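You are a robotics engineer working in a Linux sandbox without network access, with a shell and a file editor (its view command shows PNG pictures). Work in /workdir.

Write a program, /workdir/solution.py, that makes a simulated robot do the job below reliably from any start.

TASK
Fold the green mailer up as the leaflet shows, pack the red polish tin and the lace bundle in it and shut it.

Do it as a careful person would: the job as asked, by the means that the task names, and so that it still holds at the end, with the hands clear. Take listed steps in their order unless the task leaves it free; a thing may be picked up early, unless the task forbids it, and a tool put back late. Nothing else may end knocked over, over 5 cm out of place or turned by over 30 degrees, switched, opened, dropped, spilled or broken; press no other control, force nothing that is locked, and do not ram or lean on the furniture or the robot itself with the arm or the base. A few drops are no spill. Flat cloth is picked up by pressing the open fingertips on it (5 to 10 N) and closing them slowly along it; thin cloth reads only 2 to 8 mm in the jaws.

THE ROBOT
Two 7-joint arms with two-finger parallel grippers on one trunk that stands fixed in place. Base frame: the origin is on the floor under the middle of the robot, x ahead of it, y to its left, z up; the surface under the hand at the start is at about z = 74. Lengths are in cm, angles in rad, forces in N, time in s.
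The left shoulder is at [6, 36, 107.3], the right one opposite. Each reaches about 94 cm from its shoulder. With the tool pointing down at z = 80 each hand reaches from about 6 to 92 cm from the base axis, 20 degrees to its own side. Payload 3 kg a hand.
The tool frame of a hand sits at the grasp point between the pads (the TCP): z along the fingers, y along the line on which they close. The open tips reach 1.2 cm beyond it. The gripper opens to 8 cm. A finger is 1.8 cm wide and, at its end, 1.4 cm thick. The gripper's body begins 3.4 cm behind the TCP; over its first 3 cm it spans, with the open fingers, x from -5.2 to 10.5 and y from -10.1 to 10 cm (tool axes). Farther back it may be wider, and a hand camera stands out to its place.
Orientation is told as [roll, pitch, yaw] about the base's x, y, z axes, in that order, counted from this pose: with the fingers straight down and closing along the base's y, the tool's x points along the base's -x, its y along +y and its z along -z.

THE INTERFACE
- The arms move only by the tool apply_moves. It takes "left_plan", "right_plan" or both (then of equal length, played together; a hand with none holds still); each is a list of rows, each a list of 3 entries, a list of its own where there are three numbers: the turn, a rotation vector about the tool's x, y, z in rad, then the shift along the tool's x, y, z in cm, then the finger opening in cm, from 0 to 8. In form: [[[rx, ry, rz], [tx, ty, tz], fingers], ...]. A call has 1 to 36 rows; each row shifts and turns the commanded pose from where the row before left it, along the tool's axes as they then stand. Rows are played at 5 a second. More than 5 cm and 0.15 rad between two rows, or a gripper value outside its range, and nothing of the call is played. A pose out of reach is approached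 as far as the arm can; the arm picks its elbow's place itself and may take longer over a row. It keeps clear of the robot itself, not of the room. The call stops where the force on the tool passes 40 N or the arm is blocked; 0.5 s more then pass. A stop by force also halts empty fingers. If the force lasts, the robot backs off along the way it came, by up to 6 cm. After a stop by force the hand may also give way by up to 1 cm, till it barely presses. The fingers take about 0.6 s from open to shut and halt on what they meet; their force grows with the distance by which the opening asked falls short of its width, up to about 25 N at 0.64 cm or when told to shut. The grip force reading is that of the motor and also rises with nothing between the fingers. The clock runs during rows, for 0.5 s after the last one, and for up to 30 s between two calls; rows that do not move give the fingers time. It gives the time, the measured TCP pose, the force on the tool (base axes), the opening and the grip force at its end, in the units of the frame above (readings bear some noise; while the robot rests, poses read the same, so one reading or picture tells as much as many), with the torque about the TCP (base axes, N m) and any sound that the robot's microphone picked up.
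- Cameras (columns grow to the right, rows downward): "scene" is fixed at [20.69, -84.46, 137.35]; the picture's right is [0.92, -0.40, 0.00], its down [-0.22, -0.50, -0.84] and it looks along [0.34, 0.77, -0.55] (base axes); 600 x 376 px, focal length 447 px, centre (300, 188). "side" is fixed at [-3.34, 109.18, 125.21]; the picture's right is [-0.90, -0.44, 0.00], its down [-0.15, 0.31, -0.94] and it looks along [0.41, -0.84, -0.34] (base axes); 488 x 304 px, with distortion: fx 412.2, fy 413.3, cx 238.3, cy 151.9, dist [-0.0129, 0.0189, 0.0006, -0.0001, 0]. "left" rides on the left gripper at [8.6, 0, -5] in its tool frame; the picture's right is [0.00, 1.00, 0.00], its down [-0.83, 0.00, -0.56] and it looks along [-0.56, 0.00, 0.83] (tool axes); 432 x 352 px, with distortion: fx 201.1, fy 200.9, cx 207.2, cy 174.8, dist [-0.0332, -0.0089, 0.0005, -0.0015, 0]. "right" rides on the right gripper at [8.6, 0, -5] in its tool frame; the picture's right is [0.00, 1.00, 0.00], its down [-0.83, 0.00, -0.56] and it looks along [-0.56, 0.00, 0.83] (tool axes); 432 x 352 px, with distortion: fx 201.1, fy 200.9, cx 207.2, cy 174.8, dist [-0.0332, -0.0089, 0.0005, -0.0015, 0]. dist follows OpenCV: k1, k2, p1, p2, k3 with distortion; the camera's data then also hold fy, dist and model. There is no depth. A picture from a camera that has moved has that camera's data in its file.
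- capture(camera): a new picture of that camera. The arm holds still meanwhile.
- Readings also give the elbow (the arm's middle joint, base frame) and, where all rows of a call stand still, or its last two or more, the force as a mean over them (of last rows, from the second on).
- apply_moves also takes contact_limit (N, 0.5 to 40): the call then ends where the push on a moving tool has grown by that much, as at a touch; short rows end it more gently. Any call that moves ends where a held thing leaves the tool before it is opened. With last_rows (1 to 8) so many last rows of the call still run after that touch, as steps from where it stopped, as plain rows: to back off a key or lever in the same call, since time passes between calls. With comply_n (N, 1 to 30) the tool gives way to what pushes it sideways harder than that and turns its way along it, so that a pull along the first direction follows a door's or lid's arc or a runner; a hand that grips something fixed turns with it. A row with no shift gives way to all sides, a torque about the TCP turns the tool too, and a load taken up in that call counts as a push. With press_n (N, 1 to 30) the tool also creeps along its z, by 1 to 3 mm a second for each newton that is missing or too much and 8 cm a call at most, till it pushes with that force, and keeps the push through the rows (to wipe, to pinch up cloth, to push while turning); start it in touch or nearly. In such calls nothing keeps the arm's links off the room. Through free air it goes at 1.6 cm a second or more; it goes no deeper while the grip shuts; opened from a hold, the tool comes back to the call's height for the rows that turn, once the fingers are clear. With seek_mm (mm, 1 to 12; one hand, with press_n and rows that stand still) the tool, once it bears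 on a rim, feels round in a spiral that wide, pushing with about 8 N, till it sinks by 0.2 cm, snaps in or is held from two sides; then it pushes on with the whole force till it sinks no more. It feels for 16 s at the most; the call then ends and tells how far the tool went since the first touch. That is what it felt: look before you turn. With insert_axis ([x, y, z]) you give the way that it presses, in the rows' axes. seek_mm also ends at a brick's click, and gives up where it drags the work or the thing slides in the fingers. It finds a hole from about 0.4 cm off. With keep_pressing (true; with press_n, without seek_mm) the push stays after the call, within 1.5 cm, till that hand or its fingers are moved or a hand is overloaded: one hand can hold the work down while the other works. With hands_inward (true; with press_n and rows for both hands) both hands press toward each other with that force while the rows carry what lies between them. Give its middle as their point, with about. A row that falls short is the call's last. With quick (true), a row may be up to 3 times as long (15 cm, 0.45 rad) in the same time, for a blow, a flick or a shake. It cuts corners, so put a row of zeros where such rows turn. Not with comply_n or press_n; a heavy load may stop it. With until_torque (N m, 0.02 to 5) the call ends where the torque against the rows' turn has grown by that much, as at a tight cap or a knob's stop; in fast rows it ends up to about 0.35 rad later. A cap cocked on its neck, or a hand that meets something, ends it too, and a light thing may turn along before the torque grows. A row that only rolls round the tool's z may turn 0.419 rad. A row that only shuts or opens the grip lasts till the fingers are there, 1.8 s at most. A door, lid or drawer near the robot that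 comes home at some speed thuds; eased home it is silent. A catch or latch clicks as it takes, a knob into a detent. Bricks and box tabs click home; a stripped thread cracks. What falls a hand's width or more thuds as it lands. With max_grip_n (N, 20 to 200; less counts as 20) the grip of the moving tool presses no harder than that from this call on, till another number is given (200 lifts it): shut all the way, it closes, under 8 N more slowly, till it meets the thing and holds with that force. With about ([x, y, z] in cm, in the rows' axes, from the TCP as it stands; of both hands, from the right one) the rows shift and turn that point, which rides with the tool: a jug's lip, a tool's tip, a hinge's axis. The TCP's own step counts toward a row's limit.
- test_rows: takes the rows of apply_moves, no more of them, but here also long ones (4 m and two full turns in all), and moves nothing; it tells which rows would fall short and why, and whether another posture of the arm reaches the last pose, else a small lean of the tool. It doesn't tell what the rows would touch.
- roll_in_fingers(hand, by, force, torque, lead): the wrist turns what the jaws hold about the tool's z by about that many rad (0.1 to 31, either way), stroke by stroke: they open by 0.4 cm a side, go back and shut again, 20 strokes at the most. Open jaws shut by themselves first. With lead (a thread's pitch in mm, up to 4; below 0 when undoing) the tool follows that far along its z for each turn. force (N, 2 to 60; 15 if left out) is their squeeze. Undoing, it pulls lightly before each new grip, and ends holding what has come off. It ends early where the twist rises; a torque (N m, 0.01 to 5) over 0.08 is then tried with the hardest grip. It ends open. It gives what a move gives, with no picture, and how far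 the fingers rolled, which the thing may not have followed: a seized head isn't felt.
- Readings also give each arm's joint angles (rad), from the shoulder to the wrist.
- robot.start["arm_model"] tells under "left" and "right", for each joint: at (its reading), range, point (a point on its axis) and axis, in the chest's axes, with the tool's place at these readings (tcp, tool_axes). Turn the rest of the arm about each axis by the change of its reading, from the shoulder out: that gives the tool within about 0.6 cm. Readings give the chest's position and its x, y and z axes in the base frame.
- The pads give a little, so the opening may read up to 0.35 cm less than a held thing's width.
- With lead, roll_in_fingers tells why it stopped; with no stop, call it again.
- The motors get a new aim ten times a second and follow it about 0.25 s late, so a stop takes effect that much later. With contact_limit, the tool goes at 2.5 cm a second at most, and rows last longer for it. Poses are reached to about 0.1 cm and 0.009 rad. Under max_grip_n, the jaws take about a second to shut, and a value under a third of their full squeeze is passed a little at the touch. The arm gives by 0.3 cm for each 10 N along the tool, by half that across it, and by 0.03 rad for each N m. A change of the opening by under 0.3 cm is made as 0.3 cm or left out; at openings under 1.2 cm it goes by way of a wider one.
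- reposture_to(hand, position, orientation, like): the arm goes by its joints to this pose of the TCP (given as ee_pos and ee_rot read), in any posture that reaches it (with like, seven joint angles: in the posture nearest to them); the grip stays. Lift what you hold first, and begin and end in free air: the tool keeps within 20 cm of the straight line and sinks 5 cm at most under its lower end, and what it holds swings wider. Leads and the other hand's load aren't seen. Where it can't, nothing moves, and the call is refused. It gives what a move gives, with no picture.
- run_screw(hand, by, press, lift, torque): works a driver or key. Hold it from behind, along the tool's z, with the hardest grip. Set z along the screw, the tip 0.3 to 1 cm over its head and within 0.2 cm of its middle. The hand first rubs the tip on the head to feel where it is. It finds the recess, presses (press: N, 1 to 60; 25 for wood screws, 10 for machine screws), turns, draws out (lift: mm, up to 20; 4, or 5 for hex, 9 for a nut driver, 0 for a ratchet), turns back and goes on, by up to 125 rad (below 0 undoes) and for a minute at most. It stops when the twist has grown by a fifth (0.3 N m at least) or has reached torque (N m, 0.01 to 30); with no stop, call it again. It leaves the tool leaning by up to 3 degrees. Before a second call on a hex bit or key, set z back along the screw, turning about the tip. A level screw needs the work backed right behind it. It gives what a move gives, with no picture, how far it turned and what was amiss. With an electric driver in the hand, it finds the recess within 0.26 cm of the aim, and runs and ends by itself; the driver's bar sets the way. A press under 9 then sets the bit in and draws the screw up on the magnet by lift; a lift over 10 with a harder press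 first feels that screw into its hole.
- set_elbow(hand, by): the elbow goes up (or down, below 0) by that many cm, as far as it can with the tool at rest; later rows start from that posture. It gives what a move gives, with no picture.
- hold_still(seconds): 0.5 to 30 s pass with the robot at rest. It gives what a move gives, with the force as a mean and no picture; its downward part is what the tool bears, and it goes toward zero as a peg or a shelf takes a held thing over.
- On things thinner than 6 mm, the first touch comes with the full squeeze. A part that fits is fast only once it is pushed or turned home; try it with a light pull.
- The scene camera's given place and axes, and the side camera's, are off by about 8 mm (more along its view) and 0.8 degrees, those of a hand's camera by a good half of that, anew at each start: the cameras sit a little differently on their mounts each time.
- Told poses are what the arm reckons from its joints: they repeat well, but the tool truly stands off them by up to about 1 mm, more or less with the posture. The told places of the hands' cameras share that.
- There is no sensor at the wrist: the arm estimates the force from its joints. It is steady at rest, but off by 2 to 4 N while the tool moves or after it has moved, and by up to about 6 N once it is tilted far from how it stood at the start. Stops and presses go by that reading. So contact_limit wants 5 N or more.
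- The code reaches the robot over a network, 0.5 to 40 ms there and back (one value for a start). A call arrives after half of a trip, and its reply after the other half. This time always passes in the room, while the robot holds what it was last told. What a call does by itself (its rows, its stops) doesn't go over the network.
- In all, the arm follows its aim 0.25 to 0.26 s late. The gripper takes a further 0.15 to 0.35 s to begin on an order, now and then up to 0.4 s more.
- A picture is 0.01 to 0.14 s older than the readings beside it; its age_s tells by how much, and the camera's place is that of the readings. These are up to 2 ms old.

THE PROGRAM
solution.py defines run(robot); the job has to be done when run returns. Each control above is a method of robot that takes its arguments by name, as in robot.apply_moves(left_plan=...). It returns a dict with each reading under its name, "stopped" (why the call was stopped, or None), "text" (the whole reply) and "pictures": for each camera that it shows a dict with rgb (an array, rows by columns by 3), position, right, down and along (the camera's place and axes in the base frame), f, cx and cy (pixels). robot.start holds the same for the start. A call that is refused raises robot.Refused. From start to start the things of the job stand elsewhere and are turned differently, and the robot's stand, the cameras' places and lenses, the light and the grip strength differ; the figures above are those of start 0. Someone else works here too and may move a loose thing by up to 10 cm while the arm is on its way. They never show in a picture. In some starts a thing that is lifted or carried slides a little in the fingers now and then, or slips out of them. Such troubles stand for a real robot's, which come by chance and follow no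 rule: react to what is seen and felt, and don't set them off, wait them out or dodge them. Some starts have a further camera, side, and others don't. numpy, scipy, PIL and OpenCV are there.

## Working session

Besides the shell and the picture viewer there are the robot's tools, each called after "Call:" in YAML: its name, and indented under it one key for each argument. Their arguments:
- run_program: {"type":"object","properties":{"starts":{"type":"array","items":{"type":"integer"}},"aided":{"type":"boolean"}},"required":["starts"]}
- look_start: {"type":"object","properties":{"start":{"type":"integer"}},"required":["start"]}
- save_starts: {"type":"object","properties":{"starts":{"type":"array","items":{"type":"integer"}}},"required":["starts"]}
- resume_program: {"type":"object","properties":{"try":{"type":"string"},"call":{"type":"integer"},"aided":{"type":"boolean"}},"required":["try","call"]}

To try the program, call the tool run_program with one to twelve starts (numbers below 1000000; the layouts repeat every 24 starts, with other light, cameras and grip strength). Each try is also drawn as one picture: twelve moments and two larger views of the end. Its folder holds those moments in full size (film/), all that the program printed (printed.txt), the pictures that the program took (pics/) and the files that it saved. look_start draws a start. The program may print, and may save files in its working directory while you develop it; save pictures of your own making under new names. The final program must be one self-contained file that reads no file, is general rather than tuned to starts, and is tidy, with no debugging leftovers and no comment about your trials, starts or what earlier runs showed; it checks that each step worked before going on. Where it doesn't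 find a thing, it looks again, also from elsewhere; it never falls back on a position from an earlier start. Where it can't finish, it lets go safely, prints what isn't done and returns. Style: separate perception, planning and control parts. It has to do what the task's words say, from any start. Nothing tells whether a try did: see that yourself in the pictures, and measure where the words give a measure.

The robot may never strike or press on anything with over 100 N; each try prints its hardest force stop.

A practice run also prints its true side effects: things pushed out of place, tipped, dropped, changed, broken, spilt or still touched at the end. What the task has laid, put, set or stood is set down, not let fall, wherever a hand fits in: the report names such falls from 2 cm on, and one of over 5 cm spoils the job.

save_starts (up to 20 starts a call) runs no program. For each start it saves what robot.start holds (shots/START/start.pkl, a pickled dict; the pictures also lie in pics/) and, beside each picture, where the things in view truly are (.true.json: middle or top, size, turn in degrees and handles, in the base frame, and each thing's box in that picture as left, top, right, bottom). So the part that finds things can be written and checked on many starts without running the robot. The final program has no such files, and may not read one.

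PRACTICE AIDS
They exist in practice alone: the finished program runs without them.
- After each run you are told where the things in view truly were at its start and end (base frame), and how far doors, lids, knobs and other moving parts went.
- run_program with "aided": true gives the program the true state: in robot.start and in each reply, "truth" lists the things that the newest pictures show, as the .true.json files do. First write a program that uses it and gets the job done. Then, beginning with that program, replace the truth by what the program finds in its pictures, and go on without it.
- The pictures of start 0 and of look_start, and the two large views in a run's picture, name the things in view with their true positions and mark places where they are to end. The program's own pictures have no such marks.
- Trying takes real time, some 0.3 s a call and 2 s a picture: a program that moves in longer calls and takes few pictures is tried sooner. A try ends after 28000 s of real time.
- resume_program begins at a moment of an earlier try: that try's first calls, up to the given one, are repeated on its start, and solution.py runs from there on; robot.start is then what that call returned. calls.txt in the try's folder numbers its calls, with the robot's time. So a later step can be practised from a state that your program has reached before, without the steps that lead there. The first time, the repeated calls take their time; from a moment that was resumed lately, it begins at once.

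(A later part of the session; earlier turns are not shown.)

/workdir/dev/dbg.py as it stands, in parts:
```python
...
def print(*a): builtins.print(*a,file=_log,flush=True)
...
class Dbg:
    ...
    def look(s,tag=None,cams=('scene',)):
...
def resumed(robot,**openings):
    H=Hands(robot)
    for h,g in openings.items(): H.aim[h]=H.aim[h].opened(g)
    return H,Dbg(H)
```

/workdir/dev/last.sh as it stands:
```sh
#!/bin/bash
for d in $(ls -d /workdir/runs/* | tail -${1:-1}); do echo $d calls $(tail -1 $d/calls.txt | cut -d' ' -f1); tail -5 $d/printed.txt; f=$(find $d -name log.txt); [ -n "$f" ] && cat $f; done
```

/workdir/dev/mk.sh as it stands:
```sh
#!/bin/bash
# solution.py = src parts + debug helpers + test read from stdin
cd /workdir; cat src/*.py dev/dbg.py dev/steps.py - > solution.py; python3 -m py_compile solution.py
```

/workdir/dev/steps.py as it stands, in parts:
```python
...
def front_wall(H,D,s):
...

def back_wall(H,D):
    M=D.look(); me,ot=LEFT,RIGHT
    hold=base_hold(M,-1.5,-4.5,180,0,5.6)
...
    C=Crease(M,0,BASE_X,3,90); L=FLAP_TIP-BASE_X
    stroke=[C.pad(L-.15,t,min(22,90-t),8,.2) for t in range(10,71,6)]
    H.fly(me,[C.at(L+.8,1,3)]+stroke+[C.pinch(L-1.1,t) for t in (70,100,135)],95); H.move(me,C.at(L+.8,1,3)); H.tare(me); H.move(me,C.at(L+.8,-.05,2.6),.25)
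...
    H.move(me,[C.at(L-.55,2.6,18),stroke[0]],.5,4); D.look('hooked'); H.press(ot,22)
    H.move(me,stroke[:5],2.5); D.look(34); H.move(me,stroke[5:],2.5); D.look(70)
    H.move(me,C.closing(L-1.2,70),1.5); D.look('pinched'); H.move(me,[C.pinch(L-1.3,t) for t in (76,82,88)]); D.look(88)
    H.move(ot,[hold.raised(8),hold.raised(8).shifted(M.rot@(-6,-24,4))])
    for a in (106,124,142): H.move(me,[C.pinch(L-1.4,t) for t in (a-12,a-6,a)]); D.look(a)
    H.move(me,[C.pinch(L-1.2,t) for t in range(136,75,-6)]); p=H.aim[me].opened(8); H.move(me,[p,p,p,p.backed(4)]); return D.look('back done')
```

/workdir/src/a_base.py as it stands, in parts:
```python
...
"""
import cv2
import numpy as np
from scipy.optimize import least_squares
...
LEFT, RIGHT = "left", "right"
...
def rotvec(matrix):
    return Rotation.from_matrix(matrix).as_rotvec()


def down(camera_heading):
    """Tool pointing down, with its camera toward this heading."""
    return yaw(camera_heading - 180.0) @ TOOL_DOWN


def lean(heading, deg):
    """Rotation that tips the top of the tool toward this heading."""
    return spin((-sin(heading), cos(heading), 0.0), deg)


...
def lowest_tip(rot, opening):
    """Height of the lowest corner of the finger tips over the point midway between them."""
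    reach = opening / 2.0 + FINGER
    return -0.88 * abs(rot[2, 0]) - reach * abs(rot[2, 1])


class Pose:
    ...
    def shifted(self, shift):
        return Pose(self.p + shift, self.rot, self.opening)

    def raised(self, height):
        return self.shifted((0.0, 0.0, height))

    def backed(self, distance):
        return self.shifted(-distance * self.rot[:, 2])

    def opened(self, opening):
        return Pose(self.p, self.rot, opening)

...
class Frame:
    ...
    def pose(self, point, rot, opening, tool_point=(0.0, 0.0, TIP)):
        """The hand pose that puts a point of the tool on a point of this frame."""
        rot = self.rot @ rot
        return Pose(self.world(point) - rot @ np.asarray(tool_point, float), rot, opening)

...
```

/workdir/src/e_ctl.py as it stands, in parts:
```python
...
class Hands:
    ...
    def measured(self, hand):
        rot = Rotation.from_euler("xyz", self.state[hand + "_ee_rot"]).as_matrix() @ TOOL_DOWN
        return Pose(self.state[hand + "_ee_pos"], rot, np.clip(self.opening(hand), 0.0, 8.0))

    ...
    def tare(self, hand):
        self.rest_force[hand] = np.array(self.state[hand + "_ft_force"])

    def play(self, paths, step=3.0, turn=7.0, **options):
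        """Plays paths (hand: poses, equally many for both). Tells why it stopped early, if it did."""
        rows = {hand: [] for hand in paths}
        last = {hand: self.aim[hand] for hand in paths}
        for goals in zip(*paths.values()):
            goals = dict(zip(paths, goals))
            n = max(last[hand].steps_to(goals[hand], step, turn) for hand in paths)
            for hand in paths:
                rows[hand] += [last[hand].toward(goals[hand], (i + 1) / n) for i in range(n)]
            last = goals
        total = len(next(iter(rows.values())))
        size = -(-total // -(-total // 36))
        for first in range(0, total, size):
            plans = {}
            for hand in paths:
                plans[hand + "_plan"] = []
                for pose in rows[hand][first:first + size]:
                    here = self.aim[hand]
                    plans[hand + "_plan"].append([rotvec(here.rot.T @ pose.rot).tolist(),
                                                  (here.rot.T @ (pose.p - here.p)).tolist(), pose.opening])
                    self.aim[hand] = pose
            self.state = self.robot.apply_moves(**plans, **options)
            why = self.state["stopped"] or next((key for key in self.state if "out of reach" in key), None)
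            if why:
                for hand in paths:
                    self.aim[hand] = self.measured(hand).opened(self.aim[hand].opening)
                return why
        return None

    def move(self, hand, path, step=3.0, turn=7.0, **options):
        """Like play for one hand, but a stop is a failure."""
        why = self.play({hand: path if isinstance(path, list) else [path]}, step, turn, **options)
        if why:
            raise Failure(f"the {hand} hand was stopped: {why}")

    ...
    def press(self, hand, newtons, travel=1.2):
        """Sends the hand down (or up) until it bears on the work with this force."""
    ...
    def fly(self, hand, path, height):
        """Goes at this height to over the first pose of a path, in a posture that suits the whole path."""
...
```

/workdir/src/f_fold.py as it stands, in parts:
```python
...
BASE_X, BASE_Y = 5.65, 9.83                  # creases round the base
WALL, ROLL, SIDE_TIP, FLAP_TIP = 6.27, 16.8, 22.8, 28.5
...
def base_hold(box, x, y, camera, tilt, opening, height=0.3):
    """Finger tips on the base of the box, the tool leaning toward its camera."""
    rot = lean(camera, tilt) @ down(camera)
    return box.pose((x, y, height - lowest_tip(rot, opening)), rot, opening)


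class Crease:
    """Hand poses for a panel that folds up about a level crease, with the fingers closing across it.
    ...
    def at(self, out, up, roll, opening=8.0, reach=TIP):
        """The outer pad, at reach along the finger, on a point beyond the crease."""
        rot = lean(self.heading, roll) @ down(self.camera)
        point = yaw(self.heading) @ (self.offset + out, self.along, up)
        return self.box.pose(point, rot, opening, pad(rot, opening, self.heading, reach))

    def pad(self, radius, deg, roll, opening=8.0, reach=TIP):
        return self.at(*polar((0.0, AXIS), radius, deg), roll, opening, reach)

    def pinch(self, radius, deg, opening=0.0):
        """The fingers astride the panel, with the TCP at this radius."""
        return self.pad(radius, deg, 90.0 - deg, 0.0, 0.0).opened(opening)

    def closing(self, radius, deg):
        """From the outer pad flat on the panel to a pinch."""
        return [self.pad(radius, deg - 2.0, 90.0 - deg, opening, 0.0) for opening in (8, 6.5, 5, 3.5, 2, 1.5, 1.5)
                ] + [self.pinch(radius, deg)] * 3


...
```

Call:
resume_program:
  try: "028_start13"
  call: 26
  aided: true

```text
start 13: the program ran to its end; ended at 51 s after 10 calls; force stops 0; side effects: wm box front is still touched; wm box left inner is still touched; picture: runs/029_start13/film.png
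truly, at the start (base frame, cm): green mailer middle [51.3, 9.3, 74.1], turned -83.0 degrees; red polish tin middle [58.0, 37.8, 75.0], turned -47.0 degrees; green mailer inside top [51.7, 9.4, 74.3], turned -83.0 degrees; lace bundle middle [46.5, -24.9, 74.8], turned -71.0 degrees; green mailer right back ear middle [61.3, -1.5, 74.1], turned to 0.0 degrees (shut 90.0, open 0.0); green mailer right inner wall middle [53.7, -10.4, 74.1], turned to 0.0 degrees (shut 90.0, open 0.0); green mailer right wall top middle [53.3, -7.0, 74.1], turned to 0.0 degrees (shut 90.0, open 0.0); green mailer right lid wing middle [70.0, 0.5, 74.1], turned to 0.0 degrees (shut 90.0, open 0.0); green mailer right outer wall middle [52.8, -3.6, 74.1], turned to -0.0 degrees (shut 90.0, open 0.0); green mailer left inner wall middle [48.8, 29.1, 74.1], turned to 0.0 degrees (shut 90.0, open 0.0); green mailer left wall top middle [49.2, 25.7, 74.1], turned to 0.0 degrees (shut 90.0, open 0.0); green mailer left back ear middle [58.4, 22.3, 74.1], turned to 0.0 degrees (shut 90.0, open 0.0); green mailer left outer wall middle [49.7, 22.2, 74.1], turned to -0.0 degrees (shut 90.0, open 0.0); leaflet middle [84.8, -32.5, 87.3], turned -77.0 degrees; green mailer left lid wing middle [67.3, 22.4, 74.1], turned to 0.0 degrees (shut 90.0, open 0.0); green mailer right front ear middle [44.1, -3.6, 74.1], turned to -0.0 degrees (shut 90.0, open 0.0)
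truly, at the end (base frame, cm): green mailer middle [44.8, 10.6, 75.8], turned -90.0 degrees; red polish tin middle [58.0, 37.8, 75.0], turned -47.0 degrees; green mailer inside top [45.3, 10.6, 75.9], turned -90.0 degrees; lace bundle middle [46.5, -24.9, 74.8], turned -71.0 degrees; green mailer left inner wall middle [45.4, 28.9, 80.6], turned to 22.8 degrees (shut 90.0, open 0.0); green mailer left wall top middle [45.1, 26.8, 77.9], turned to 18.2 degrees (shut 90.0, open 0.0); green mailer front wall middle [36.2, 10.6, 77.0], turned to 5.4 degrees (shut 90.0, open 0.0); green mailer right front ear middle [36.2, -1.4, 76.4], turned to 0.1 degrees (shut 90.0, open 0.0); green mailer left outer wall middle [45.0, 23.5, 77.0], turned to 10.8 degrees (shut 90.0, open 0.0); green mailer left back ear middle [53.5, 22.5, 75.5], turned to 0.0 degrees (shut 90.0, open 0.0); green mailer right outer wall middle [44.8, -2.4, 75.2], turned to 0.5 degrees (shut 90.0, open 0.0); green mailer left front ear middle [36.3, 22.5, 77.6], turned to 0.0 degrees (shut 90.0, open 0.0); green mailer right wall top middle [44.7, -5.9, 75.0], turned to 0.0 degrees (shut 90.0, open 0.0); green mailer right inner wall middle [44.7, -9.3, 74.9], turned to 0.0 degrees (shut 90.0, open 0.0); green mailer left lid wing middle [62.3, 21.5, 75.2], turned to 0.0 degrees (shut 90.0, open 0.0); green mailer back wall middle [53.6, 10.5, 75.0], turned to 3.1 degrees (shut 90.0, open 0.0)
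truly, parts that move: green mailer right back ear turns from 90 (shut) to 0 (open) degrees: 0 at the start, 0 to 0.1 on the way, 0.1 at the end; green mailer right inner wall turns from 90 (shut) to 0 (open) degrees: 0 at the start, 0 to 0 on the way, 0 at the end; green mailer right wall top turns from 90 (shut) to 0 (open) degrees: 0 at the start, 0 to 0 on the way, 0 at the end; green mailer right lid wing turns from 90 (shut) to 0 (open) degrees: 0 at the start, 0 to 0.1 on the way, 0.1 at the end; green mailer right outer wall turns from 90 (shut) to 0 (open) degrees: -0 at the start, -0 to 0.5 on the way, 0.5 at the end; green mailer left inner wall turns from 90 (shut) to 0 (open) degrees: 0 at the start, 0 to 27.5 on the way, 22.8 at the end; green mailer left wall top turns from 90 (shut) to 0 (open) degrees: 0 at the start, 0 to 21.4 on the way, 18.2 at the end; green mailer left back ear turns from 90 (shut) to 0 (open) degrees: 0 at the start, 0 to 0 on the way, 0 at the end
```

```bash
cd /workdir; dev/last.sh
```

```text
/workdir/runs/029_start13 calls 36
   fly right 0.59 0.33 [-0.5   0.35  1.63  2.48 -1.44  0.96  0.58]
tilted | liw=22 low=9 lwt=18 | 44.8 10.7 z77.4 yaw-1 tilt10 | L[-2  1  1]/0.29 R[1 2 0]/7.99 t46
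[-9.06  0.29  4.7 ]
propped | bw=2 liw=24 low=10 lwt=19 | 44.9 10.6 z76.1 yaw0 tilt6 | L[0 1 1]/0.29 R[4 0 0]/7.99 t49
[-8.96  0.09  3.  ]
Traceback (most recent call last):
  File "solution.py", line 409, in run
    try: f(robot)
         ~^^^^^^^
  File "solution.py", line 463, in run
    front_wall(H,D,1); back_wall(H,D)
    ~~~~~~~~~~^^^^^^^
  File "solution.py", line 439, in front_wall
    H.move(me,[under(g) for g in (7,6,5,4,3,2.4,1.8,1.8,1.8)]); D.look('caught'); print(M.local(D.T['front wall']['centre']))
    ~~~~~~^^^^^^^^^^^^^^^^^^^^^^^^^^^^^^^^^^^^^^^^^^^^^^^^^^^^
  File "solution.py", line 275, in move
    raise Failure(f"the {hand} hand was stopped: {why}")
<run_path>.Failure: the right hand was stopped: stopped in row 9 (right hand): the held thing left the tool; the commanded pose is now the measured one
```

```bash
cd /workdir; python3 - <<'E'
s=open('src/e_ctl.py').read()
a=s.index("        total = len(next"); b=s.index("    def move(")
s=s[:a]+'''        while any(rows.values()):
            total = len(next(iter(rows.values())))
            size = -(-total // -(-total // 36))
            plans = {hand + "_plan": [self.row(hand, pose) for pose in rows[hand][:size]] for hand in paths}
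            self.state = self.robot.apply_moves(**plans, **options)
            why = self.state["stopped"] or next((key for key in self.state if "out of reach" in key), None)
            if why:
                size = min(size, int(re.search(r"row (\\d+)|$", why).group(1) or size))
                for hand in paths:
                    self.aim[hand] = self.measured(hand).opened(rows[hand][size - 1].opening)
                if carrying or "held thing left" not in why:
                    return why
                for hand in paths:      # a panel that springs off the pads is no reason to stop
                    rows[hand].insert(size, rows[hand][size - 1])
            rows = {hand: poses[size:] for hand, poses in rows.items()}
        return None

    def row(self, hand, pose):
        here, self.aim[hand] = self.aim[hand], pose
        return [rotvec(here.rot.T @ pose.rot).tolist(), (here.rot.T @ (pose.p - here.p)).tolist(), pose.opening]

'''+s[b:]
s=s.replace("def play(self, paths, step=3.0, turn=7.0, **options):","def play(self, paths, step=3.0, turn=7.0, carrying=False, **options):")
open('src/e_ctl.py','w').write(s)
s=open('src/a_base.py').read().replace("import cv2\n","import re\n\nimport cv2\n"); open('src/a_base.py','w').write(s)
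E
dev/mk.sh <<'E'
@guarded
def run(robot):
    H,D=resumed(robot,left=0)
    front_wall(H,D,1); back_wall(H,D)
E
```

```text
(no output)
```

Call:
resume_program:
  try: "028_start13"
  call: 26
  aided: true

```text
start 13: the program ran to its end; ended at 92 s after 41 calls; force stops 1, the hardest at 54 N; side effects: wm box is still touched; wm box flap is still touched; picture: runs/030_start13/film.png
truly, at the start (base frame, cm): green mailer middle [51.3, 9.3, 74.1], turned -83.0 degrees; red polish tin middle [58.0, 37.8, 75.0], turned -47.0 degrees; green mailer inside top [51.7, 9.4, 74.3], turned -83.0 degrees; lace bundle middle [46.5, -24.9, 74.8], turned -71.0 degrees; green mailer right back ear middle [61.3, -1.5, 74.1], turned to 0.0 degrees (shut 90.0, open 0.0); green mailer right inner wall middle [53.7, -10.4, 74.1], turned to 0.0 degrees (shut 90.0, open 0.0); green mailer right wall top middle [53.3, -7.0, 74.1], turned to 0.0 degrees (shut 90.0, open 0.0); green mailer right lid wing middle [70.0, 0.5, 74.1], turned to 0.0 degrees (shut 90.0, open 0.0); green mailer right outer wall middle [52.8, -3.6, 74.1], turned to -0.0 degrees (shut 90.0, open 0.0); green mailer left inner wall middle [48.8, 29.1, 74.1], turned to 0.0 degrees (shut 90.0, open 0.0); green mailer left wall top middle [49.2, 25.7, 74.1], turned to 0.0 degrees (shut 90.0, open 0.0); green mailer left back ear middle [58.4, 22.3, 74.1], turned to 0.0 degrees (shut 90.0, open 0.0); green mailer left outer wall middle [49.7, 22.2, 74.1], turned to -0.0 degrees (shut 90.0, open 0.0); leaflet middle [84.8, -32.5, 87.3], turned -77.0 degrees; green mailer left lid wing middle [67.3, 22.4, 74.1], turned to 0.0 degrees (shut 90.0, open 0.0); green mailer right front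 ear middle [44.1, -3.6, 74.1], turned to -0.0 degrees (shut 90.0, open 0.0)
truly, at the end (base frame, cm): green mailer middle [44.5, 10.5, 74.3], turned -89.0 degrees; red polish tin middle [58.0, 37.8, 75.0], turned -47.0 degrees; green mailer inside top [44.9, 10.6, 74.5], turned -89.0 degrees; lace bundle middle [46.5, -24.9, 74.8], turned -71.0 degrees; green mailer tuck flap middle [67.8, 11.1, 83.7], turned to 5.3 degrees (shut 90.0, open 0.0); green mailer front wall middle [37.2, 10.4, 76.8], turned to 60.3 degrees (shut 90.0, open 0.0); green mailer right outer wall middle [44.8, -2.5, 74.3], turned to 0.3 degrees (shut 90.0, open 0.0); green mailer right front ear middle [37.6, -1.6, 76.7], turned to 0.1 degrees (shut 90.0, open 0.0); green mailer lid middle [60.9, 10.9, 79.2], turned to 13.4 degrees (shut 90.0, open 0.0); green mailer back wall middle [53.2, 10.7, 75.4], turned to 16.3 degrees (shut 90.0, open 0.0); green mailer right back ear middle [53.3, -1.2, 75.4], turned to 1.2 degrees (shut 90.0, open 0.0); green mailer right wall top middle [44.9, -5.9, 74.3], turned to 0.5 degrees (shut 90.0, open 0.0); green mailer left lid wing middle [60.6, 22.0, 79.2], turned to 0.2 degrees (shut 90.0, open 0.0); green mailer right inner wall middle [45.0, -9.4, 74.4], turned to 0.4 degrees (shut 90.0, open 0.0); green mailer right lid wing middle [61.1, -0.1, 79.3], turned to 1.2 degrees (shut 90.0, open 0.0); green mailer left outer wall middle [44.2, 23.5, 74.4], turned to 2.4 degrees (shut 90.0, open 0.0)
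truly, parts that move: green mailer right back ear turns from 90 (shut) to 0 (open) degrees: 0 at the start, 0 to 1.3 on the way, 1.2 at the end; green mailer right inner wall turns from 90 (shut) to 0 (open) degrees: 0 at the start, 0 to 0.5 on the way, 0.4 at the end; green mailer right wall top turns from 90 (shut) to 0 (open) degrees: 0 at the start, 0 to 0.6 on the way, 0.5 at the end; green mailer right lid wing turns from 90 (shut) to 0 (open) degrees: 0 at the start, 0 to 1.2 on the way, 1.2 at the end; green mailer right outer wall turns from 90 (shut) to 0 (open) degrees: -0 at the start, -0 to 0.9 on the way, 0.3 at the end; green mailer left inner wall turns from 90 (shut) to 0 (open) degrees: 0 at the start, 0 to 27 on the way, 13.4 at the end; green mailer left wall top turns from 90 (shut) to 0 (open) degrees: 0 at the start, 0 to 21.2 on the way, 10.4 at the end; green mailer left back ear turns from 90 (shut) to 0 (open) degrees: 0 at the start, 0 to 0.2 on the way, 0.2 at the end
```

```bash
cd /workdir; dev/last.sh
```

```text
/workdir/runs/030_start13 calls 67
   fly right 0.59 0.33 [-0.5   0.35  1.63  2.48 -1.44  0.96  0.58]
tilted | bw=2 liw=22 low=9 lwt=18 | 44.8 10.7 z77.4 yaw-1 tilt10 | L[-1  1  0]/0.29 R[ 0  1 -1]/7.99 t46
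[-9.06  0.29  4.6 ]
propped | liw=24 low=10 lwt=19 | 44.9 10.5 z76.2 yaw0 tilt6 | L[0 1 1]/0.29 R[ 1 -1 -1]/7.99 t49
[-8.96  0.09  3.1 ]
caught | bw=3 fw=4 liw=22 low=14 lwt=18 | 44.9 10.6 z75.7 yaw0 tilt6 | L[0 2 2]/0.29 R[ 2 -1  0]/1.91 t52
[-8.96  0.19  2.9 ]
freed | bw=4 fw=4 liw=13 low=4 lwt=10 | 44.9 10.6 z75.5 yaw0 tilt7 | L[1 0 0]/6.01 R[1 0 0]/1.84 t56
[-8.96  0.19  2.7 ]
pinched | bw=7 fw=28 liw=13 low=4 lwt=10 | 46.4 10.6 z74.9 yaw0 tilt7 | L[1 1 0]/6.01 R[ 2 -1  1]/0.94 t59
[-4.36  0.17  1.6 ]
90 | fw=77 liw=13 low=2 lwt=10 | 46.0 10.6 z74.2 yaw0 tilt0 | L[0 1 1]/6.01 R[2 1 1]/0.65 t62
[-4.76  0.17  0.2 ]
122 | fw=122 lfe=-2 liw=13 low=2 | 45.1 10.6 z74.1 yaw0 tilt0 | L[0 1 2]/6.01 R[ 3 -2  4]/0.29 t64
[-5.66  0.07  0.1 ]
front done | fw=61 liw=13 low=2 lwt=10 | 45.2 10.6 z74.2 yaw0 tilt0 | L[0 1 3]/6.01 R[3 0 0]/4.00 t69
   fly right 0.55 0.55 [-0.22  0.62  1.11  2.12 -0.75  0.87  1.33]
   fly left 0.35 0.33 [-0.47  0.91  1.1   1.53 -0.81  1.27 -0.81]
lift | bw=2 fw=61 lid=2 | 44.9 10.6 z74.1 yaw1 tilt0 | L[ 6  2 -1]/7.99 R[-4 -1 11]/5.58 t88
hooked | bw=4 fw=60 lid=5 low=2 | 44.7 10.5 z74.1 yaw1 tilt0 | L[5 2 0]/7.99 R[-5  0 13]/5.58 t90
Traceback (most recent call last):
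  File "solution.py", line 413, in run
    try: f(robot)
         ~^^^^^^^
  File "solution.py", line 467, in run
    front_wall(H,D,1); back_wall(H,D)
                       ~~~~~~~~~^^^^^
  File "solution.py", line 459, in back_wall
    H.move(me,stroke[:5],2.5); D.look(34); H.move(me,stroke[5:],2.5); D.look(70)
    ~~~~~~^^^^^^^^^^^^^^^^^^^
  File "solution.py", line 279, in move
    raise Failure(f"the {hand} hand was stopped: {why}")
<run_path>.Failure: the left hand was stopped: stopped in row 5 (right hand): the force on the tool passed its limit at 54 N (the readings are from after the stop); the commanded pose is now the measured one
```

```bash
cd /workdir
python3 - <<'E'
s=open('dev/steps.py').read()
a=s.index("def back_wall")
s=s[:a]+'''def held(H,me,ot,n,path,step,turn=7):
    for p in path:
        for _ in range(3):
            why=H.play({me:p},step,turn)
            if not why: break
            print('   STOP',why[:90]); H.press(ot,n); p=p[-1:]

def back_wall(H,D):
    M=D.look(); me,ot=LEFT,RIGHT
    rot=lean(0,4)@down(180); hold=M.pose((-.5,-4.5,.3-lowest_tip(rot,5.6)),rot,5.6)
    H.fly(ot,[hold],90); H.move(ot,hold.raised(.7)); H.tare(ot); H.move(ot,hold,.2); H.press(ot,14)
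    C=Crease(M,0,BASE_X,3,90); L=FLAP_TIP-BASE_X
    stroke=lambda:[C.pad(L-.15,t,min(22,90-t),8,.2) for t in range(10,83,6)]
    H.fly(me,[C.at(L+.8,1,3)]+stroke()+[C.pinch(L-1.1,t) for t in (82,100,135)],95); H.move(me,C.at(L+.8,1,3)); H.tare(me); H.move(me,C.at(L+.8,-.05,2.6),.25)
    H.move(me,C.at(L-.35,-.05,2.6),.2); H.move(me,[C.at(L-.4,.6,2.6),C.at(L-.45,1.6,8)],.4,3); D.look('lift')
    st=stroke(); held(H,me,ot,14,[[C.at(L-.55,2.6,18),st[0]]],.5,4); C.box=D.look('hooked'); H.press(ot,18); st=stroke()
    for i in range(1,13,3): held(H,me,ot,18,[st[i:i+3]],1.5); D.look(10+6*i+12)
    H.move(me,C.closing(L-1.2,82),1.5); D.look('pinched')
    H.move(ot,[hold.raised(8),hold.raised(8).shifted(M.rot@(-6,-24,4))]); D.look('alone')
    for a in (100,118,136): H.move(me,[C.pinch(L-1.25,t) for t in (a-12,a-6,a)]); D.look(a)
    H.move(me,[C.pinch(L-1.2,t) for t in range(130,69,-6)]); p=H.aim[me].opened(8); H.move(me,[p,p,p,p.backed(4)]); return D.look('back done')
'''
open('dev/steps.py','w').write(s)
E
awk '$2>66 && $2<76' runs/030_start13/calls.txt | tr '\n' ';'
dev/mk.sh <<'E'
@guarded
def run(robot):
    H,D=resumed(robot)
    back_wall(H,D)
E
```

```text
48 66.8 s apply_moves;49 68.7 s apply_moves;50 68.7 s capture;51 68.8 s capture;52 69.7 s apply_moves;53 72.6 s apply_moves;54 74.1 s apply_moves;55 75.4 s apply_moves;
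```

Call:
resume_program:
  try: "030_start13"
  call: 50
  aided: true

```text
start 13: the program ran to its end; ended at 102 s after 30 calls; force stops 1, the hardest at 40 N; side effects: wm box is still touched; picture: runs/031_start13/film.png
truly, at the start (base frame, cm): green mailer middle [51.3, 9.3, 74.1], turned -83.0 degrees; red polish tin middle [58.0, 37.8, 75.0], turned -47.0 degrees; green mailer inside top [51.7, 9.4, 74.3], turned -83.0 degrees; lace bundle middle [46.5, -24.9, 74.8], turned -71.0 degrees; green mailer right back ear middle [61.3, -1.5, 74.1], turned to 0.0 degrees (shut 90.0, open 0.0); green mailer right inner wall middle [53.7, -10.4, 74.1], turned to 0.0 degrees (shut 90.0, open 0.0); green mailer right wall top middle [53.3, -7.0, 74.1], turned to 0.0 degrees (shut 90.0, open 0.0); green mailer right lid wing middle [70.0, 0.5, 74.1], turned to 0.0 degrees (shut 90.0, open 0.0); green mailer right outer wall middle [52.8, -3.6, 74.1], turned to -0.0 degrees (shut 90.0, open 0.0); green mailer left inner wall middle [48.8, 29.1, 74.1], turned to 0.0 degrees (shut 90.0, open 0.0); green mailer left wall top middle [49.2, 25.7, 74.1], turned to 0.0 degrees (shut 90.0, open 0.0); green mailer left back ear middle [58.4, 22.3, 74.1], turned to 0.0 degrees (shut 90.0, open 0.0); green mailer left outer wall middle [49.7, 22.2, 74.1], turned to -0.0 degrees (shut 90.0, open 0.0); leaflet middle [84.8, -32.5, 87.3], turned -77.0 degrees; green mailer left lid wing middle [67.3, 22.4, 74.1], turned to 0.0 degrees (shut 90.0, open 0.0); green mailer right front ear middle [44.1, -3.6, 74.1], turned to -0.0 degrees (shut 90.0, open 0.0)
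truly, at the end (base frame, cm): green mailer middle [44.5, 10.6, 74.1], turned -89.0 degrees; red polish tin middle [58.0, 37.8, 75.0], turned -47.0 degrees; green mailer inside top [44.9, 10.6, 74.3], turned -89.0 degrees; lace bundle middle [46.5, -24.9, 74.8], turned -71.0 degrees; green mailer front wall middle [37.3, 10.4, 76.9], turned to 60.2 degrees (shut 90.0, open 0.0); green mailer right outer wall middle [44.8, -2.4, 74.2], turned to 0.0 degrees (shut 90.0, open 0.0); green mailer back wall middle [53.3, 10.8, 74.1], turned to -0.0 degrees (shut 90.0, open 0.0); green mailer right front ear middle [37.7, -1.6, 76.8], turned to 0.1 degrees (shut 90.0, open 0.0); green mailer right back ear middle [53.5, -1.2, 74.2], turned to 1.1 degrees (shut 90.0, open 0.0); green mailer right wall top middle [44.9, -5.9, 74.2], turned to 0.5 degrees (shut 90.0, open 0.0); green mailer right inner wall middle [45.0, -9.3, 74.2], turned to 0.4 degrees (shut 90.0, open 0.0); green mailer left outer wall middle [44.2, 23.6, 74.3], turned to 2.5 degrees (shut 90.0, open 0.0); green mailer lid middle [61.9, 11.0, 74.2], turned to 0.0 degrees (shut 90.0, open 0.0); green mailer left front ear middle [37.0, 22.4, 76.7], turned to -1.4 degrees (shut 90.0, open 0.0); green mailer left back ear middle [52.8, 22.8, 74.2], turned to 0.2 degrees (shut 90.0, open 0.0); green mailer right lid wing middle [62.2, 0.0, 74.2], turned to 1.1 degrees (shut 90.0, open 0.0)
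truly, parts that move: green mailer right back ear turns from 90 (shut) to 0 (open) degrees: 0 at the start, 0 to 1.3 on the way, 1.1 at the end; green mailer right inner wall turns from 90 (shut) to 0 (open) degrees: 0 at the start, 0 to 0.5 on the way, 0.4 at the end; green mailer right wall top turns from 90 (shut) to 0 (open) degrees: 0 at the start, 0 to 0.6 on the way, 0.5 at the end; green mailer right lid wing turns from 90 (shut) to 0 (open) degrees: 0 at the start, 0 to 1.2 on the way, 1.1 at the end; green mailer right outer wall turns from 90 (shut) to 0 (open) degrees: -0 at the start, -0 to 0.9 on the way, 0 at the end; green mailer left inner wall turns from 90 (shut) to 0 (open) degrees: 0 at the start, 0 to 27 on the way, 13.4 at the end; green mailer left wall top turns from 90 (shut) to 0 (open) degrees: 0 at the start, 0 to 21.2 on the way, 10.4 at the end; green mailer left back ear turns from 90 (shut) to 0 (open) degrees: 0 at the start, 0 to 0.2 on the way, 0.2 at the end
```

```bash
cd /workdir; dev/last.sh
```

```text
/workdir/runs/031_start13 calls 80
   fly right 0.59 0.59 [-0.22  0.67  1.11  2.06 -0.7   0.93  1.27]
   fly left 0.34 0.33 [-0.47  0.91  1.1   1.53 -0.81  1.27 -0.81]
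lift | bw=2 fw=61 lid=2 low=2 | 45.0 10.6 z74.1 yaw1 tilt0 | L[ 5  3 -1]/7.99 R[-3 -1 11]/5.58 t88
hooked | bw=4 fw=60 lid=6 low=2 | 44.9 10.6 z74.1 yaw1 tilt0 | L[6 2 0]/7.99 R[-4 -1 12]/5.58 t89
   STOP stopped in row 3 (right hand): the force on the tool passed its limit at 40 N (the reading
28 | fw=60 low=2 | 44.5 10.6 z74.1 yaw1 tilt0 | L[ 0  3 -2]/7.99 R[-4 -4 18]/5.58 t95
46 | fw=60 low=2 | 44.5 10.6 z74.1 yaw1 tilt0 | L[ 0  3 -2]/7.99 R[-4 -4 17]/5.58 t96
64 | fw=60 low=2 | 44.5 10.6 z74.1 yaw1 tilt0 | L[ 0  3 -2]/7.99 R[-3 -5 17]/5.58 t98
   STOP left hand out of reach, approached as far as the arm can
   STOP left hand out of reach, approached as far as the arm can
   STOP left hand out of reach, approached as far as the arm can
82 | fw=60 low=2 | 44.5 10.6 z74.1 yaw1 tilt0 | L[ 0  2 -1]/7.99 R[-4 -4 18]/5.58 t101
Traceback (most recent call last):
  File "solution.py", line 413, in run
    try: f(robot)
         ~^^^^^^^
  File "solution.py", line 474, in run
    back_wall(H,D)
    ~~~~~~~~~^^^^^
  File "solution.py", line 467, in back_wall
    H.move(me,C.closing(L-1.2,82),1.5); D.look('pinched')
    ~~~~~~^^^^^^^^^^^^^^^^^^^^^^^^^^^^
  File "solution.py", line 279, in move
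    raise Failure(f"the {hand} hand was stopped: {why}")
<run_path>.Failure: the left hand was stopped: left hand out of reach, approached as far as the arm can
```

```bash
cd /workdir; python3 - <<'E'
s=open('dev/steps.py').read()
a=s.index("def back_wall")
s=s[:a]+'''def back_wall(H,D):
    M=D.look(); me,ot=LEFT,RIGHT
    rot=lean(0,4)@down(180); hold=M.pose((-.5,-5.3,.3-lowest_tip(rot,5.6)),rot,5.6)
    H.fly(ot,[hold],90); H.move(ot,hold.raised(.7)); H.tare(ot); H.move(ot,hold,.2); H.press(ot,14)
    C=Crease(M,0,BASE_X,-5,90); L=FLAP_TIP-BASE_X; K=Crease(M,0,BASE_X,6,90)
    stroke=lambda:[K.pad(L-.1,t,22,8,-.3) for t in range(7,68,6)]
    H.fly(me,[C.at(L+.8,1,3)]+stroke()+[K.pinch(L-1.1,t) for t in (68,100,135)],95); H.move(me,C.at(L+.8,1,3)); H.tare(me); H.move(me,C.at(L+.8,-.05,2.6),.25)
    H.move(me,C.at(L-.35,-.05,2.6),.2); H.move(me,[C.at(L-.4,.6,2.6),C.at(L-.45,1.6,2.6)],.4,3); D.look('lift'); H.press(ot,17)
    for a in (6,18,30): held(H,me,ot,17,[[C.pad(L-.38,t,2.6) for t in range(a,a+12,3)]],1.2); D.look(a+9)
    H.move(me,[C.pad(L-.3,33,2.6),C.pad(L+1,27,2.6),K.pad(L+2,7,22,8,-.3)],2); K.box=D.look('dropped'); st=stroke()
    for i in (0,4,8): held(H,me,ot,17,[st[i:i+4]],1.5); D.look(i)
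    H.move(me,K.closing(L-1.2,68),1.5); D.look('pinched'); H.move(me,[K.pinch(L-1.2,t) for t in (73,78,83)]); D.look(83)
    H.move(ot,[hold.raised(8),hold.raised(8).shifted(M.rot@(-6,-24,4))]); D.look('alone')
    for a in (100,118,136): H.move(me,[K.pinch(L-1.25,t) for t in (a-12,a-6,a)]); D.look(a)
    H.move(me,[K.pinch(L-1.2,t) for t in range(130,69,-6)]); p=H.aim[me].opened(8); H.move(me,[p,p,p,p.backed(4)]); return D.look('back done')
'''
open('dev/steps.py','w').write(s)
E
dev/mk.sh <<'E'
@guarded
def run(robot):
    H,D=resumed(robot)
    back_wall(H,D)
E
```

```text
(no output)
```

Call:
resume_program:
  try: "030_start13"
  call: 50
  aided: true

```text
start 13: the program ran to its end; ended at 119 s after 44 calls; force stops 0; side effects: none; picture: runs/032_start13/film.png
truly, at the start (base frame, cm): green mailer middle [51.3, 9.3, 74.1], turned -83.0 degrees; red polish tin middle [58.0, 37.8, 75.0], turned -47.0 degrees; green mailer inside top [51.7, 9.4, 74.3], turned -83.0 degrees; lace bundle middle [46.5, -24.9, 74.8], turned -71.0 degrees; green mailer right back ear middle [61.3, -1.5, 74.1], turned to 0.0 degrees (shut 90.0, open 0.0); green mailer right inner wall middle [53.7, -10.4, 74.1], turned to 0.0 degrees (shut 90.0, open 0.0); green mailer right wall top middle [53.3, -7.0, 74.1], turned to 0.0 degrees (shut 90.0, open 0.0); green mailer right lid wing middle [70.0, 0.5, 74.1], turned to 0.0 degrees (shut 90.0, open 0.0); green mailer right outer wall middle [52.8, -3.6, 74.1], turned to -0.0 degrees (shut 90.0, open 0.0); green mailer left inner wall middle [48.8, 29.1, 74.1], turned to 0.0 degrees (shut 90.0, open 0.0); green mailer left wall top middle [49.2, 25.7, 74.1], turned to 0.0 degrees (shut 90.0,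 open 0.0); green mailer left back ear middle [58.4, 22.3, 74.1], turned to 0.0 degrees (shut 90.0, open 0.0); green mailer left outer wall middle [49.7, 22.2, 74.1], turned to -0.0 degrees (shut 90.0, open 0.0); leaflet middle [84.8, -32.5, 87.3], turned -77.0 degrees; green mailer left lid wing middle [67.3, 22.4, 74.1], turned to 0.0 degrees (shut 90.0, open 0.0); green mailer right front ear middle [44.1, -3.6, 74.1], turned to -0.0 degrees (shut 90.0, open 0.0)
truly, at the end (base frame, cm): green mailer middle [42.5, 11.0, 74.1], turned -89.0 degrees; red polish tin middle [58.0, 37.8, 75.0], turned -47.0 degrees; green mailer inside top [42.9, 11.0, 74.3], turned -89.0 degrees; lace bundle middle [46.5, -24.9, 74.8], turned -71.0 degrees; green mailer tuck flap middle [58.9, 11.2, 90.1], turned to -0.7 degrees (shut 90.0, open 0.0); green mailer left lid wing middle [55.6, 22.2, 82.5], turned to 0.2 degrees (shut 90.0, open 0.0); green mailer right inner wall middle [42.7, -8.9, 74.3], turned to 0.4 degrees (shut 90.0, open 0.0); green mailer lid middle [55.7, 11.2, 82.5], turned to 36.1 degrees (shut 90.0, open 0.0); green mailer right wall top middle [42.7, -5.5, 74.2], turned to 0.5 degrees (shut 90.0, open 0.0); green mailer right front ear middle [35.5, -1.0, 76.8], turned to 0.1 degrees (shut 90.0, open 0.0); green mailer right outer wall middle [42.7, -2.0, 74.2], turned to 0.5 degrees (shut 90.0, open 0.0); green mailer right lid wing middle [55.8, 0.1, 82.5], turned to 1.2 degrees (shut 90.0, open 0.0); green mailer back wall middle [50.9, 11.1, 75.8], turned to 31.2 degrees (shut 90.0, open 0.0); green mailer right back ear middle [50.9, -0.9, 75.8], turned to 1.2 degrees (shut 90.0, open 0.0); green mailer left back ear middle [50.7, 23.1, 75.7], turned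 to -0.5 degrees (shut 90.0, open 0.0); green mailer left outer wall middle [42.4, 24.0, 74.3], turned to 2.3 degrees (shut 90.0, open 0.0)
truly, parts that move: green mailer right back ear turns from 90 (shut) to 0 (open) degrees: 0 at the start, 0 to 1.2 on the way, 1.2 at the end; green mailer right inner wall turns from 90 (shut) to 0 (open) degrees: 0 at the start, 0 to 0.4 on the way, 0.4 at the end; green mailer right wall top turns from 90 (shut) to 0 (open) degrees: 0 at the start, 0 to 0.6 on the way, 0.5 at the end; green mailer right lid wing turns from 90 (shut) to 0 (open) degrees: 0 at the start, 0 to 1.2 on the way, 1.2 at the end; green mailer right outer wall turns from 90 (shut) to 0 (open) degrees: -0 at the start, -0 to 0.5 on the way, 0.5 at the end; green mailer left inner wall turns from 90 (shut) to 0 (open) degrees: 0 at the start, 0 to 13.4 on the way, 13.3 at the end; green mailer left wall top turns from 90 (shut) to 0 (open) degrees: 0 at the start, 0 to 10.4 on the way, 10.3 at the end; green mailer left back ear turns from 90 (shut) to 0 (open) degrees: 0 at the start, -0.7 to 0.2 on the way, -0.5 at the end
```

```bash
cd /workdir; dev/last.sh
```

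```text
/workdir/runs/032_start13 calls 94
   fly right 0.58 0.58 [-0.24  0.65  1.11  2.08 -0.68  0.92  1.25]
   fly left 0.33 0.27 [-0.28  1.    1.1   1.36 -0.85  1.34 -0.73]
lift | bw=2 fw=61 lid=2 low=2 | 45.0 10.7 z74.1 yaw0 tilt0 | L[ 8 -2 -2]/7.99 R[-5 -1 12]/5.58 t87
15 | bw=8 fw=61 lid=9 low=2 tf=3 | 45.0 10.7 z74.1 yaw0 tilt0 | L[ 5  0 -2]/7.99 R[-5 -2 16]/5.58 t90
27 | bw=15 fw=61 lid=14 low=2 tf=5 | 45.0 10.7 z74.1 yaw0 tilt0 | L[ 4  0 -1]/7.99 R[-6 -4 18]/5.58 t92
39 | bw=23 fw=61 lid=19 low=2 tf=6 | 45.0 10.7 z74.1 yaw0 tilt0 | L[ 2  0 -2]/7.99 R[-5 -3 16]/5.58 t93
dropped | bw=4 fw=61 lid=3 low=2 | 45.0 10.7 z74.1 yaw0 tilt0 | L[1 1 0]/7.99 R[-5 -3 17]/5.58 t96
0 | bw=16 fw=61 lid=12 low=2 tf=2 | 44.9 10.7 z74.1 yaw1 tilt0 | L[ 0  1 -3]/7.99 R[-5  0 16]/5.51 t98
4 | bw=34 fw=61 lid=19 low=2 tf=4 | 44.9 10.7 z74.1 yaw1 tilt0 | L[2 1 0]/7.99 R[-5  0 16]/5.51 t100
8 | bw=53 fw=61 lid=18 low=2 tf=4 | 44.9 10.7 z74.1 yaw1 tilt0 | L[1 0 0]/7.99 R[-4  0 16]/5.51 t102
pinched | bw=57 fw=61 lid=15 low=2 tf=-4 | 44.9 10.7 z74.1 yaw1 tilt0 | L[1 1 0]/0.29 R[-5  0 17]/5.51 t105
83 | bw=72 fw=61 lid=16 low=2 tf=-4 | 44.9 10.7 z74.1 yaw1 tilt0 | L[ 3 -2  1]/0.29 R[-4 -1 17]/5.51 t106
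alone | bw=58 lid=14 low=2 tf=7 | 41.5 10.7 z74.5 yaw1 tilt3 | L[ 0  0 -1]/0.29 R[ 1  0 -1]/5.58 t109
100 | bw=69 lid=22 low=2 tf=9 | 40.1 10.7 z74.2 yaw0 tilt0 | L[ 2 -1  2]/0.29 R[ 1  1 -2]/5.58 t110
118 | bw=64 fw=60 lid=57 low=2 tf=-2 | 40.0 10.7 z74.1 yaw0 tilt0 | L[ 1 -2  1]/0.29 R[ 1  2 -1]/5.58 t111
136 | bw=63 fw=60 lid=82 liw=13 low=2 lwt=10 tf=-8 | 39.2 10.8 z74.1 yaw1 tilt0 | L[ 1 -1  0]/0.29 R[0 1 0]/5.58 t114
back done | bw=31 lid=36 low=2 | 42.5 11.0 z74.1 yaw1 tilt0 | L[-1  0 -1]/7.99 R[ 0  1 -1]/5.58 t119
```

```bash
cd /workdir
python3 - <<'E'
s=open('dev/steps.py').read()
a=s.index("def back_wall")
s=s[:a]+'''def back_wall(H,D):
    M=D.look(); me,ot=LEFT,RIGHT
    rot=lean(0,4)@down(180); hold=M.pose((-.5,-5.3,.3-lowest_tip(rot,5.6)),rot,5.6)
    H.fly(ot,[hold],90); H.move(ot,hold.raised(.7)); H.tare(ot); H.move(ot,hold,.2); H.press(ot,14)
    C=Crease(M,0,BASE_X,-5,90); L=FLAP_TIP-BASE_X
    stroke=lambda:[C.pad(L-.1,t,22,8,-.3) for t in range(7,68,6)]+[C.pad(L-1.5,t,max(0,90-t)) for t in range(73,140,6)]
    H.fly(me,[C.at(L+.8,1,3)]+stroke(),95); H.move(me,C.at(L+.8,1,3)); H.tare(me); H.move(me,C.at(L+.8,-.05,2.6),.25)
    H.move(me,C.at(L-.35,-.05,2.6),.2); H.move(me,[C.at(L-.4,.6,2.6),C.at(L-.45,1.6,2.6)],.4,3); D.look('lift'); H.press(ot,17)
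    held(H,me,ot,17,[[C.pad(L-.4,t,2.6) for t in range(6,46,3)]],1.25); D.look(45)
    H.move(me,[C.pad(L-.3,39,2.6),C.pad(L+1,31,2.6),C.pad(L+2,7,22,8,-.3)],2); M=C.box=D.look('dropped'); st=stroke()
    hold2=base_hold(M,0,-15,-90,18,7)
    H.fly(ot,[hold2],87); H.move(ot,hold2.raised(.7)); H.tare(ot); H.move(ot,hold2,.2); H.press(ot,15)
    for i in range(0,len(st),4): held(H,me,ot,15,[st[i:i+4]],1.5); D.look(7+6*i+18)
    H.move(me,[C.pad(L-1.5,t,max(0,90-t)) for t in range(133,66,-6)]); H.move(me,H.aim[me].backed(5)); D.look('back released'); H.move(ot,H.aim[ot].backed(8)); return D.look('back done')
'''
open('dev/steps.py','w').write(s)
E
dev/mk.sh <<'E'
@guarded
def run(robot):
    H,D=resumed(robot)
    back_wall(H,D)
E
```

```text
(no output)
```

Call:
resume_program:
  try: "030_start13"
  call: 50
  aided: true

```text
start 13: the program ran to its end; ended at 121 s after 41 calls; force stops 0; side effects: none; picture: runs/033_start13/film.png
truly, at the start (base frame, cm): green mailer middle [51.3, 9.3, 74.1], turned -83.0 degrees; red polish tin middle [58.0, 37.8, 75.0], turned -47.0 degrees; green mailer inside top [51.7, 9.4, 74.3], turned -83.0 degrees; lace bundle middle [46.5, -24.9, 74.8], turned -71.0 degrees; green mailer right back ear middle [61.3, -1.5, 74.1], turned to 0.0 degrees (shut 90.0, open 0.0); green mailer right inner wall middle [53.7, -10.4, 74.1], turned to 0.0 degrees (shut 90.0, open 0.0); green mailer right wall top middle [53.3, -7.0, 74.1], turned to 0.0 degrees (shut 90.0, open 0.0); green mailer right lid wing middle [70.0, 0.5, 74.1], turned to 0.0 degrees (shut 90.0, open 0.0); green mailer right outer wall middle [52.8, -3.6, 74.1], turned to -0.0 degrees (shut 90.0, open 0.0); green mailer left inner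 wall middle [48.8, 29.1, 74.1], turned to 0.0 degrees (shut 90.0, open 0.0); green mailer left wall top middle [49.2, 25.7, 74.1], turned to 0.0 degrees (shut 90.0, open 0.0); green mailer left back ear middle [58.4, 22.3, 74.1], turned to 0.0 degrees (shut 90.0, open 0.0); green mailer left outer wall middle [49.7, 22.2, 74.1], turned to -0.0 degrees (shut 90.0, open 0.0); leaflet middle [84.8, -32.5, 87.3], turned -77.0 degrees; green mailer left lid wing middle [67.3, 22.4, 74.1], turned to 0.0 degrees (shut 90.0, open 0.0); green mailer right front ear middle [44.1, -3.6, 74.1], turned to -0.0 degrees (shut 90.0, open 0.0)
truly, at the end (base frame, cm): green mailer middle [43.7, 11.5, 74.1], turned -92.0 degrees; red polish tin middle [58.0, 37.8, 75.0], turned -47.0 degrees; green mailer inside top [44.1, 11.5, 74.3], turned -92.0 degrees; lace bundle middle [46.5, -24.9, 74.8], turned -71.0 degrees; green mailer right inner wall middle [43.0, -8.4, 74.3], turned to 0.8 degrees (shut 90.0, open 0.0); green mailer right wall top middle [43.1, -5.0, 74.2], turned to 1.2 degrees (shut 90.0, open 0.0); green mailer tuck flap middle [55.7, 11.1, 93.1], turned to 1.4 degrees (shut 90.0, open 0.0); green mailer right back ear middle [50.2, -0.7, 76.9], turned to -0.8 degrees (shut 90.0, open 0.0); green mailer right outer wall middle [43.2, -1.5, 74.2], turned to 0.0 degrees (shut 90.0, open 0.0); green mailer right lid wing middle [53.7, 0.2, 85.0], turned to -16.8 degrees (shut 90.0, open 0.0); green mailer right front ear middle [36.1, -0.2, 76.8], turned to 0.1 degrees (shut 90.0, open 0.0); green mailer lid middle [53.4, 11.2, 85.2], turned to 7.6 degrees (shut 90.0, open 0.0); green mailer back wall middle [50.6, 11.3, 77.0], turned to 66.0 degrees (shut 90.0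, open 0.0); green mailer front wall middle [36.5, 11.8, 76.9], turned to 60.3 degrees (shut 90.0, open 0.0); green mailer left lid wing middle [53.8, 22.2, 85.2], turned to 0.2 degrees (shut 90.0, open 0.0); green mailer left back ear middle [51.0, 23.3, 76.9], turned to -1.4 degrees (shut 90.0, open 0.0)
truly, parts that move: green mailer right back ear turns from 90 (shut) to 0 (open) degrees: 0 at the start, -9.8 to 1.2 on the way, -0.8 at the end; green mailer right inner wall turns from 90 (shut) to 0 (open) degrees: 0 at the start, 0 to 0.8 on the way, 0.8 at the end; green mailer right wall top turns from 90 (shut) to 0 (open) degrees: 0 at the start, 0 to 1.6 on the way, 1.2 at the end; green mailer right lid wing turns from 90 (shut) to 0 (open) degrees: 0 at the start, -39.8 to 1.2 on the way, -16.8 at the end; green mailer right outer wall turns from 90 (shut) to 0 (open) degrees: -0 at the start, -2 to 0.1 on the way, 0 at the end; green mailer left inner wall turns from 90 (shut) to 0 (open) degrees: 0 at the start, 0 to 13.4 on the way, 13.4 at the end; green mailer left wall top turns from 90 (shut) to 0 (open) degrees: 0 at the start, 0 to 10.4 on the way, 10.4 at the end; green mailer left back ear turns from 90 (shut) to 0 (open) degrees: 0 at the start, -1.5 to 0.2 on the way, -1.4 at the end
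```

```bash
cd /workdir; dev/last.sh
```

```text
/workdir/runs/033_start13 calls 91
   fly right 0.58 0.58 [-0.24  0.65  1.11  2.08 -0.68  0.92  1.25]
   fly left 0.46 0.36 [-0.28  1.    1.1   1.36 -0.85  1.34 -0.73]
lift | bw=2 fw=61 lid=2 low=2 | 45.0 10.7 z74.1 yaw0 tilt0 | L[ 6 -1  0]/7.99 R[-4 -1 13]/5.54 t89
45 | bw=29 fw=61 lid=20 low=2 tf=5 | 45.0 10.7 z74.1 yaw0 tilt0 | L[ 1 -1 -1]/7.99 R[-4 -1 15]/5.54 t93
dropped | bw=6 fw=61 lid=3 low=2 | 45.0 10.7 z74.1 yaw0 tilt0 | L[-1  2  0]/7.99 R[-4 -1 15]/5.54 t96
   fly right 0.19 0.35 [-0.73  0.7   1.22  2.45 -0.92  0.45 -0.38]
25 | bw=18 fw=60 lid=10 | 45.0 10.7 z74.2 yaw0 tilt0 | L[0 0 0]/7.99 R[-1 -2 12]/6.98 t106
49 | bw=34 fw=60 lid=19 tf=4 | 45.0 10.7 z74.2 yaw0 tilt0 | L[ 1 -1 -1]/7.99 R[-2 -2 13]/6.98 t108
73 | bw=59 fw=60 lid=18 tf=4 | 45.0 10.7 z74.2 yaw0 tilt0 | L[ 2 -2  0]/7.99 R[-2 -2 12]/6.98 t110
97 | bw=84 fw=60 lid=17 tf=4 | 45.0 10.7 z74.2 yaw0 tilt0 | L[1 1 1]/7.99 R[-2 -2 13]/6.98 t112
121 | bw=106 fw=60 lid=19 rbe=-5 rlw=-14 tf=5 | 45.0 10.7 z74.2 yaw0 tilt0 | L[ 2 -2  0]/7.99 R[-2 -1 13]/6.98 t114
145 | bw=124 fw=60 lid=20 rbe=-10 rlw=-40 tf=6 | 45.0 10.7 z74.2 yaw0 tilt0 | L[0 0 2]/7.99 R[-2 -2 13]/6.98 t116
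back released | bw=125 fw=60 lid=14 rbe=-8 rlw=-36 row=-2 | 45.0 10.7 z74.2 yaw0 tilt0 | L[-1 -1  0]/7.99 R[-2 -2 14]/6.98 t120
back done | bw=66 fw=60 lid=8 rlw=-17 | 43.7 11.5 z74.1 yaw-2 tilt0 | L[-1 -1  0]/7.99 R[-1  1  0]/6.98 t121
```

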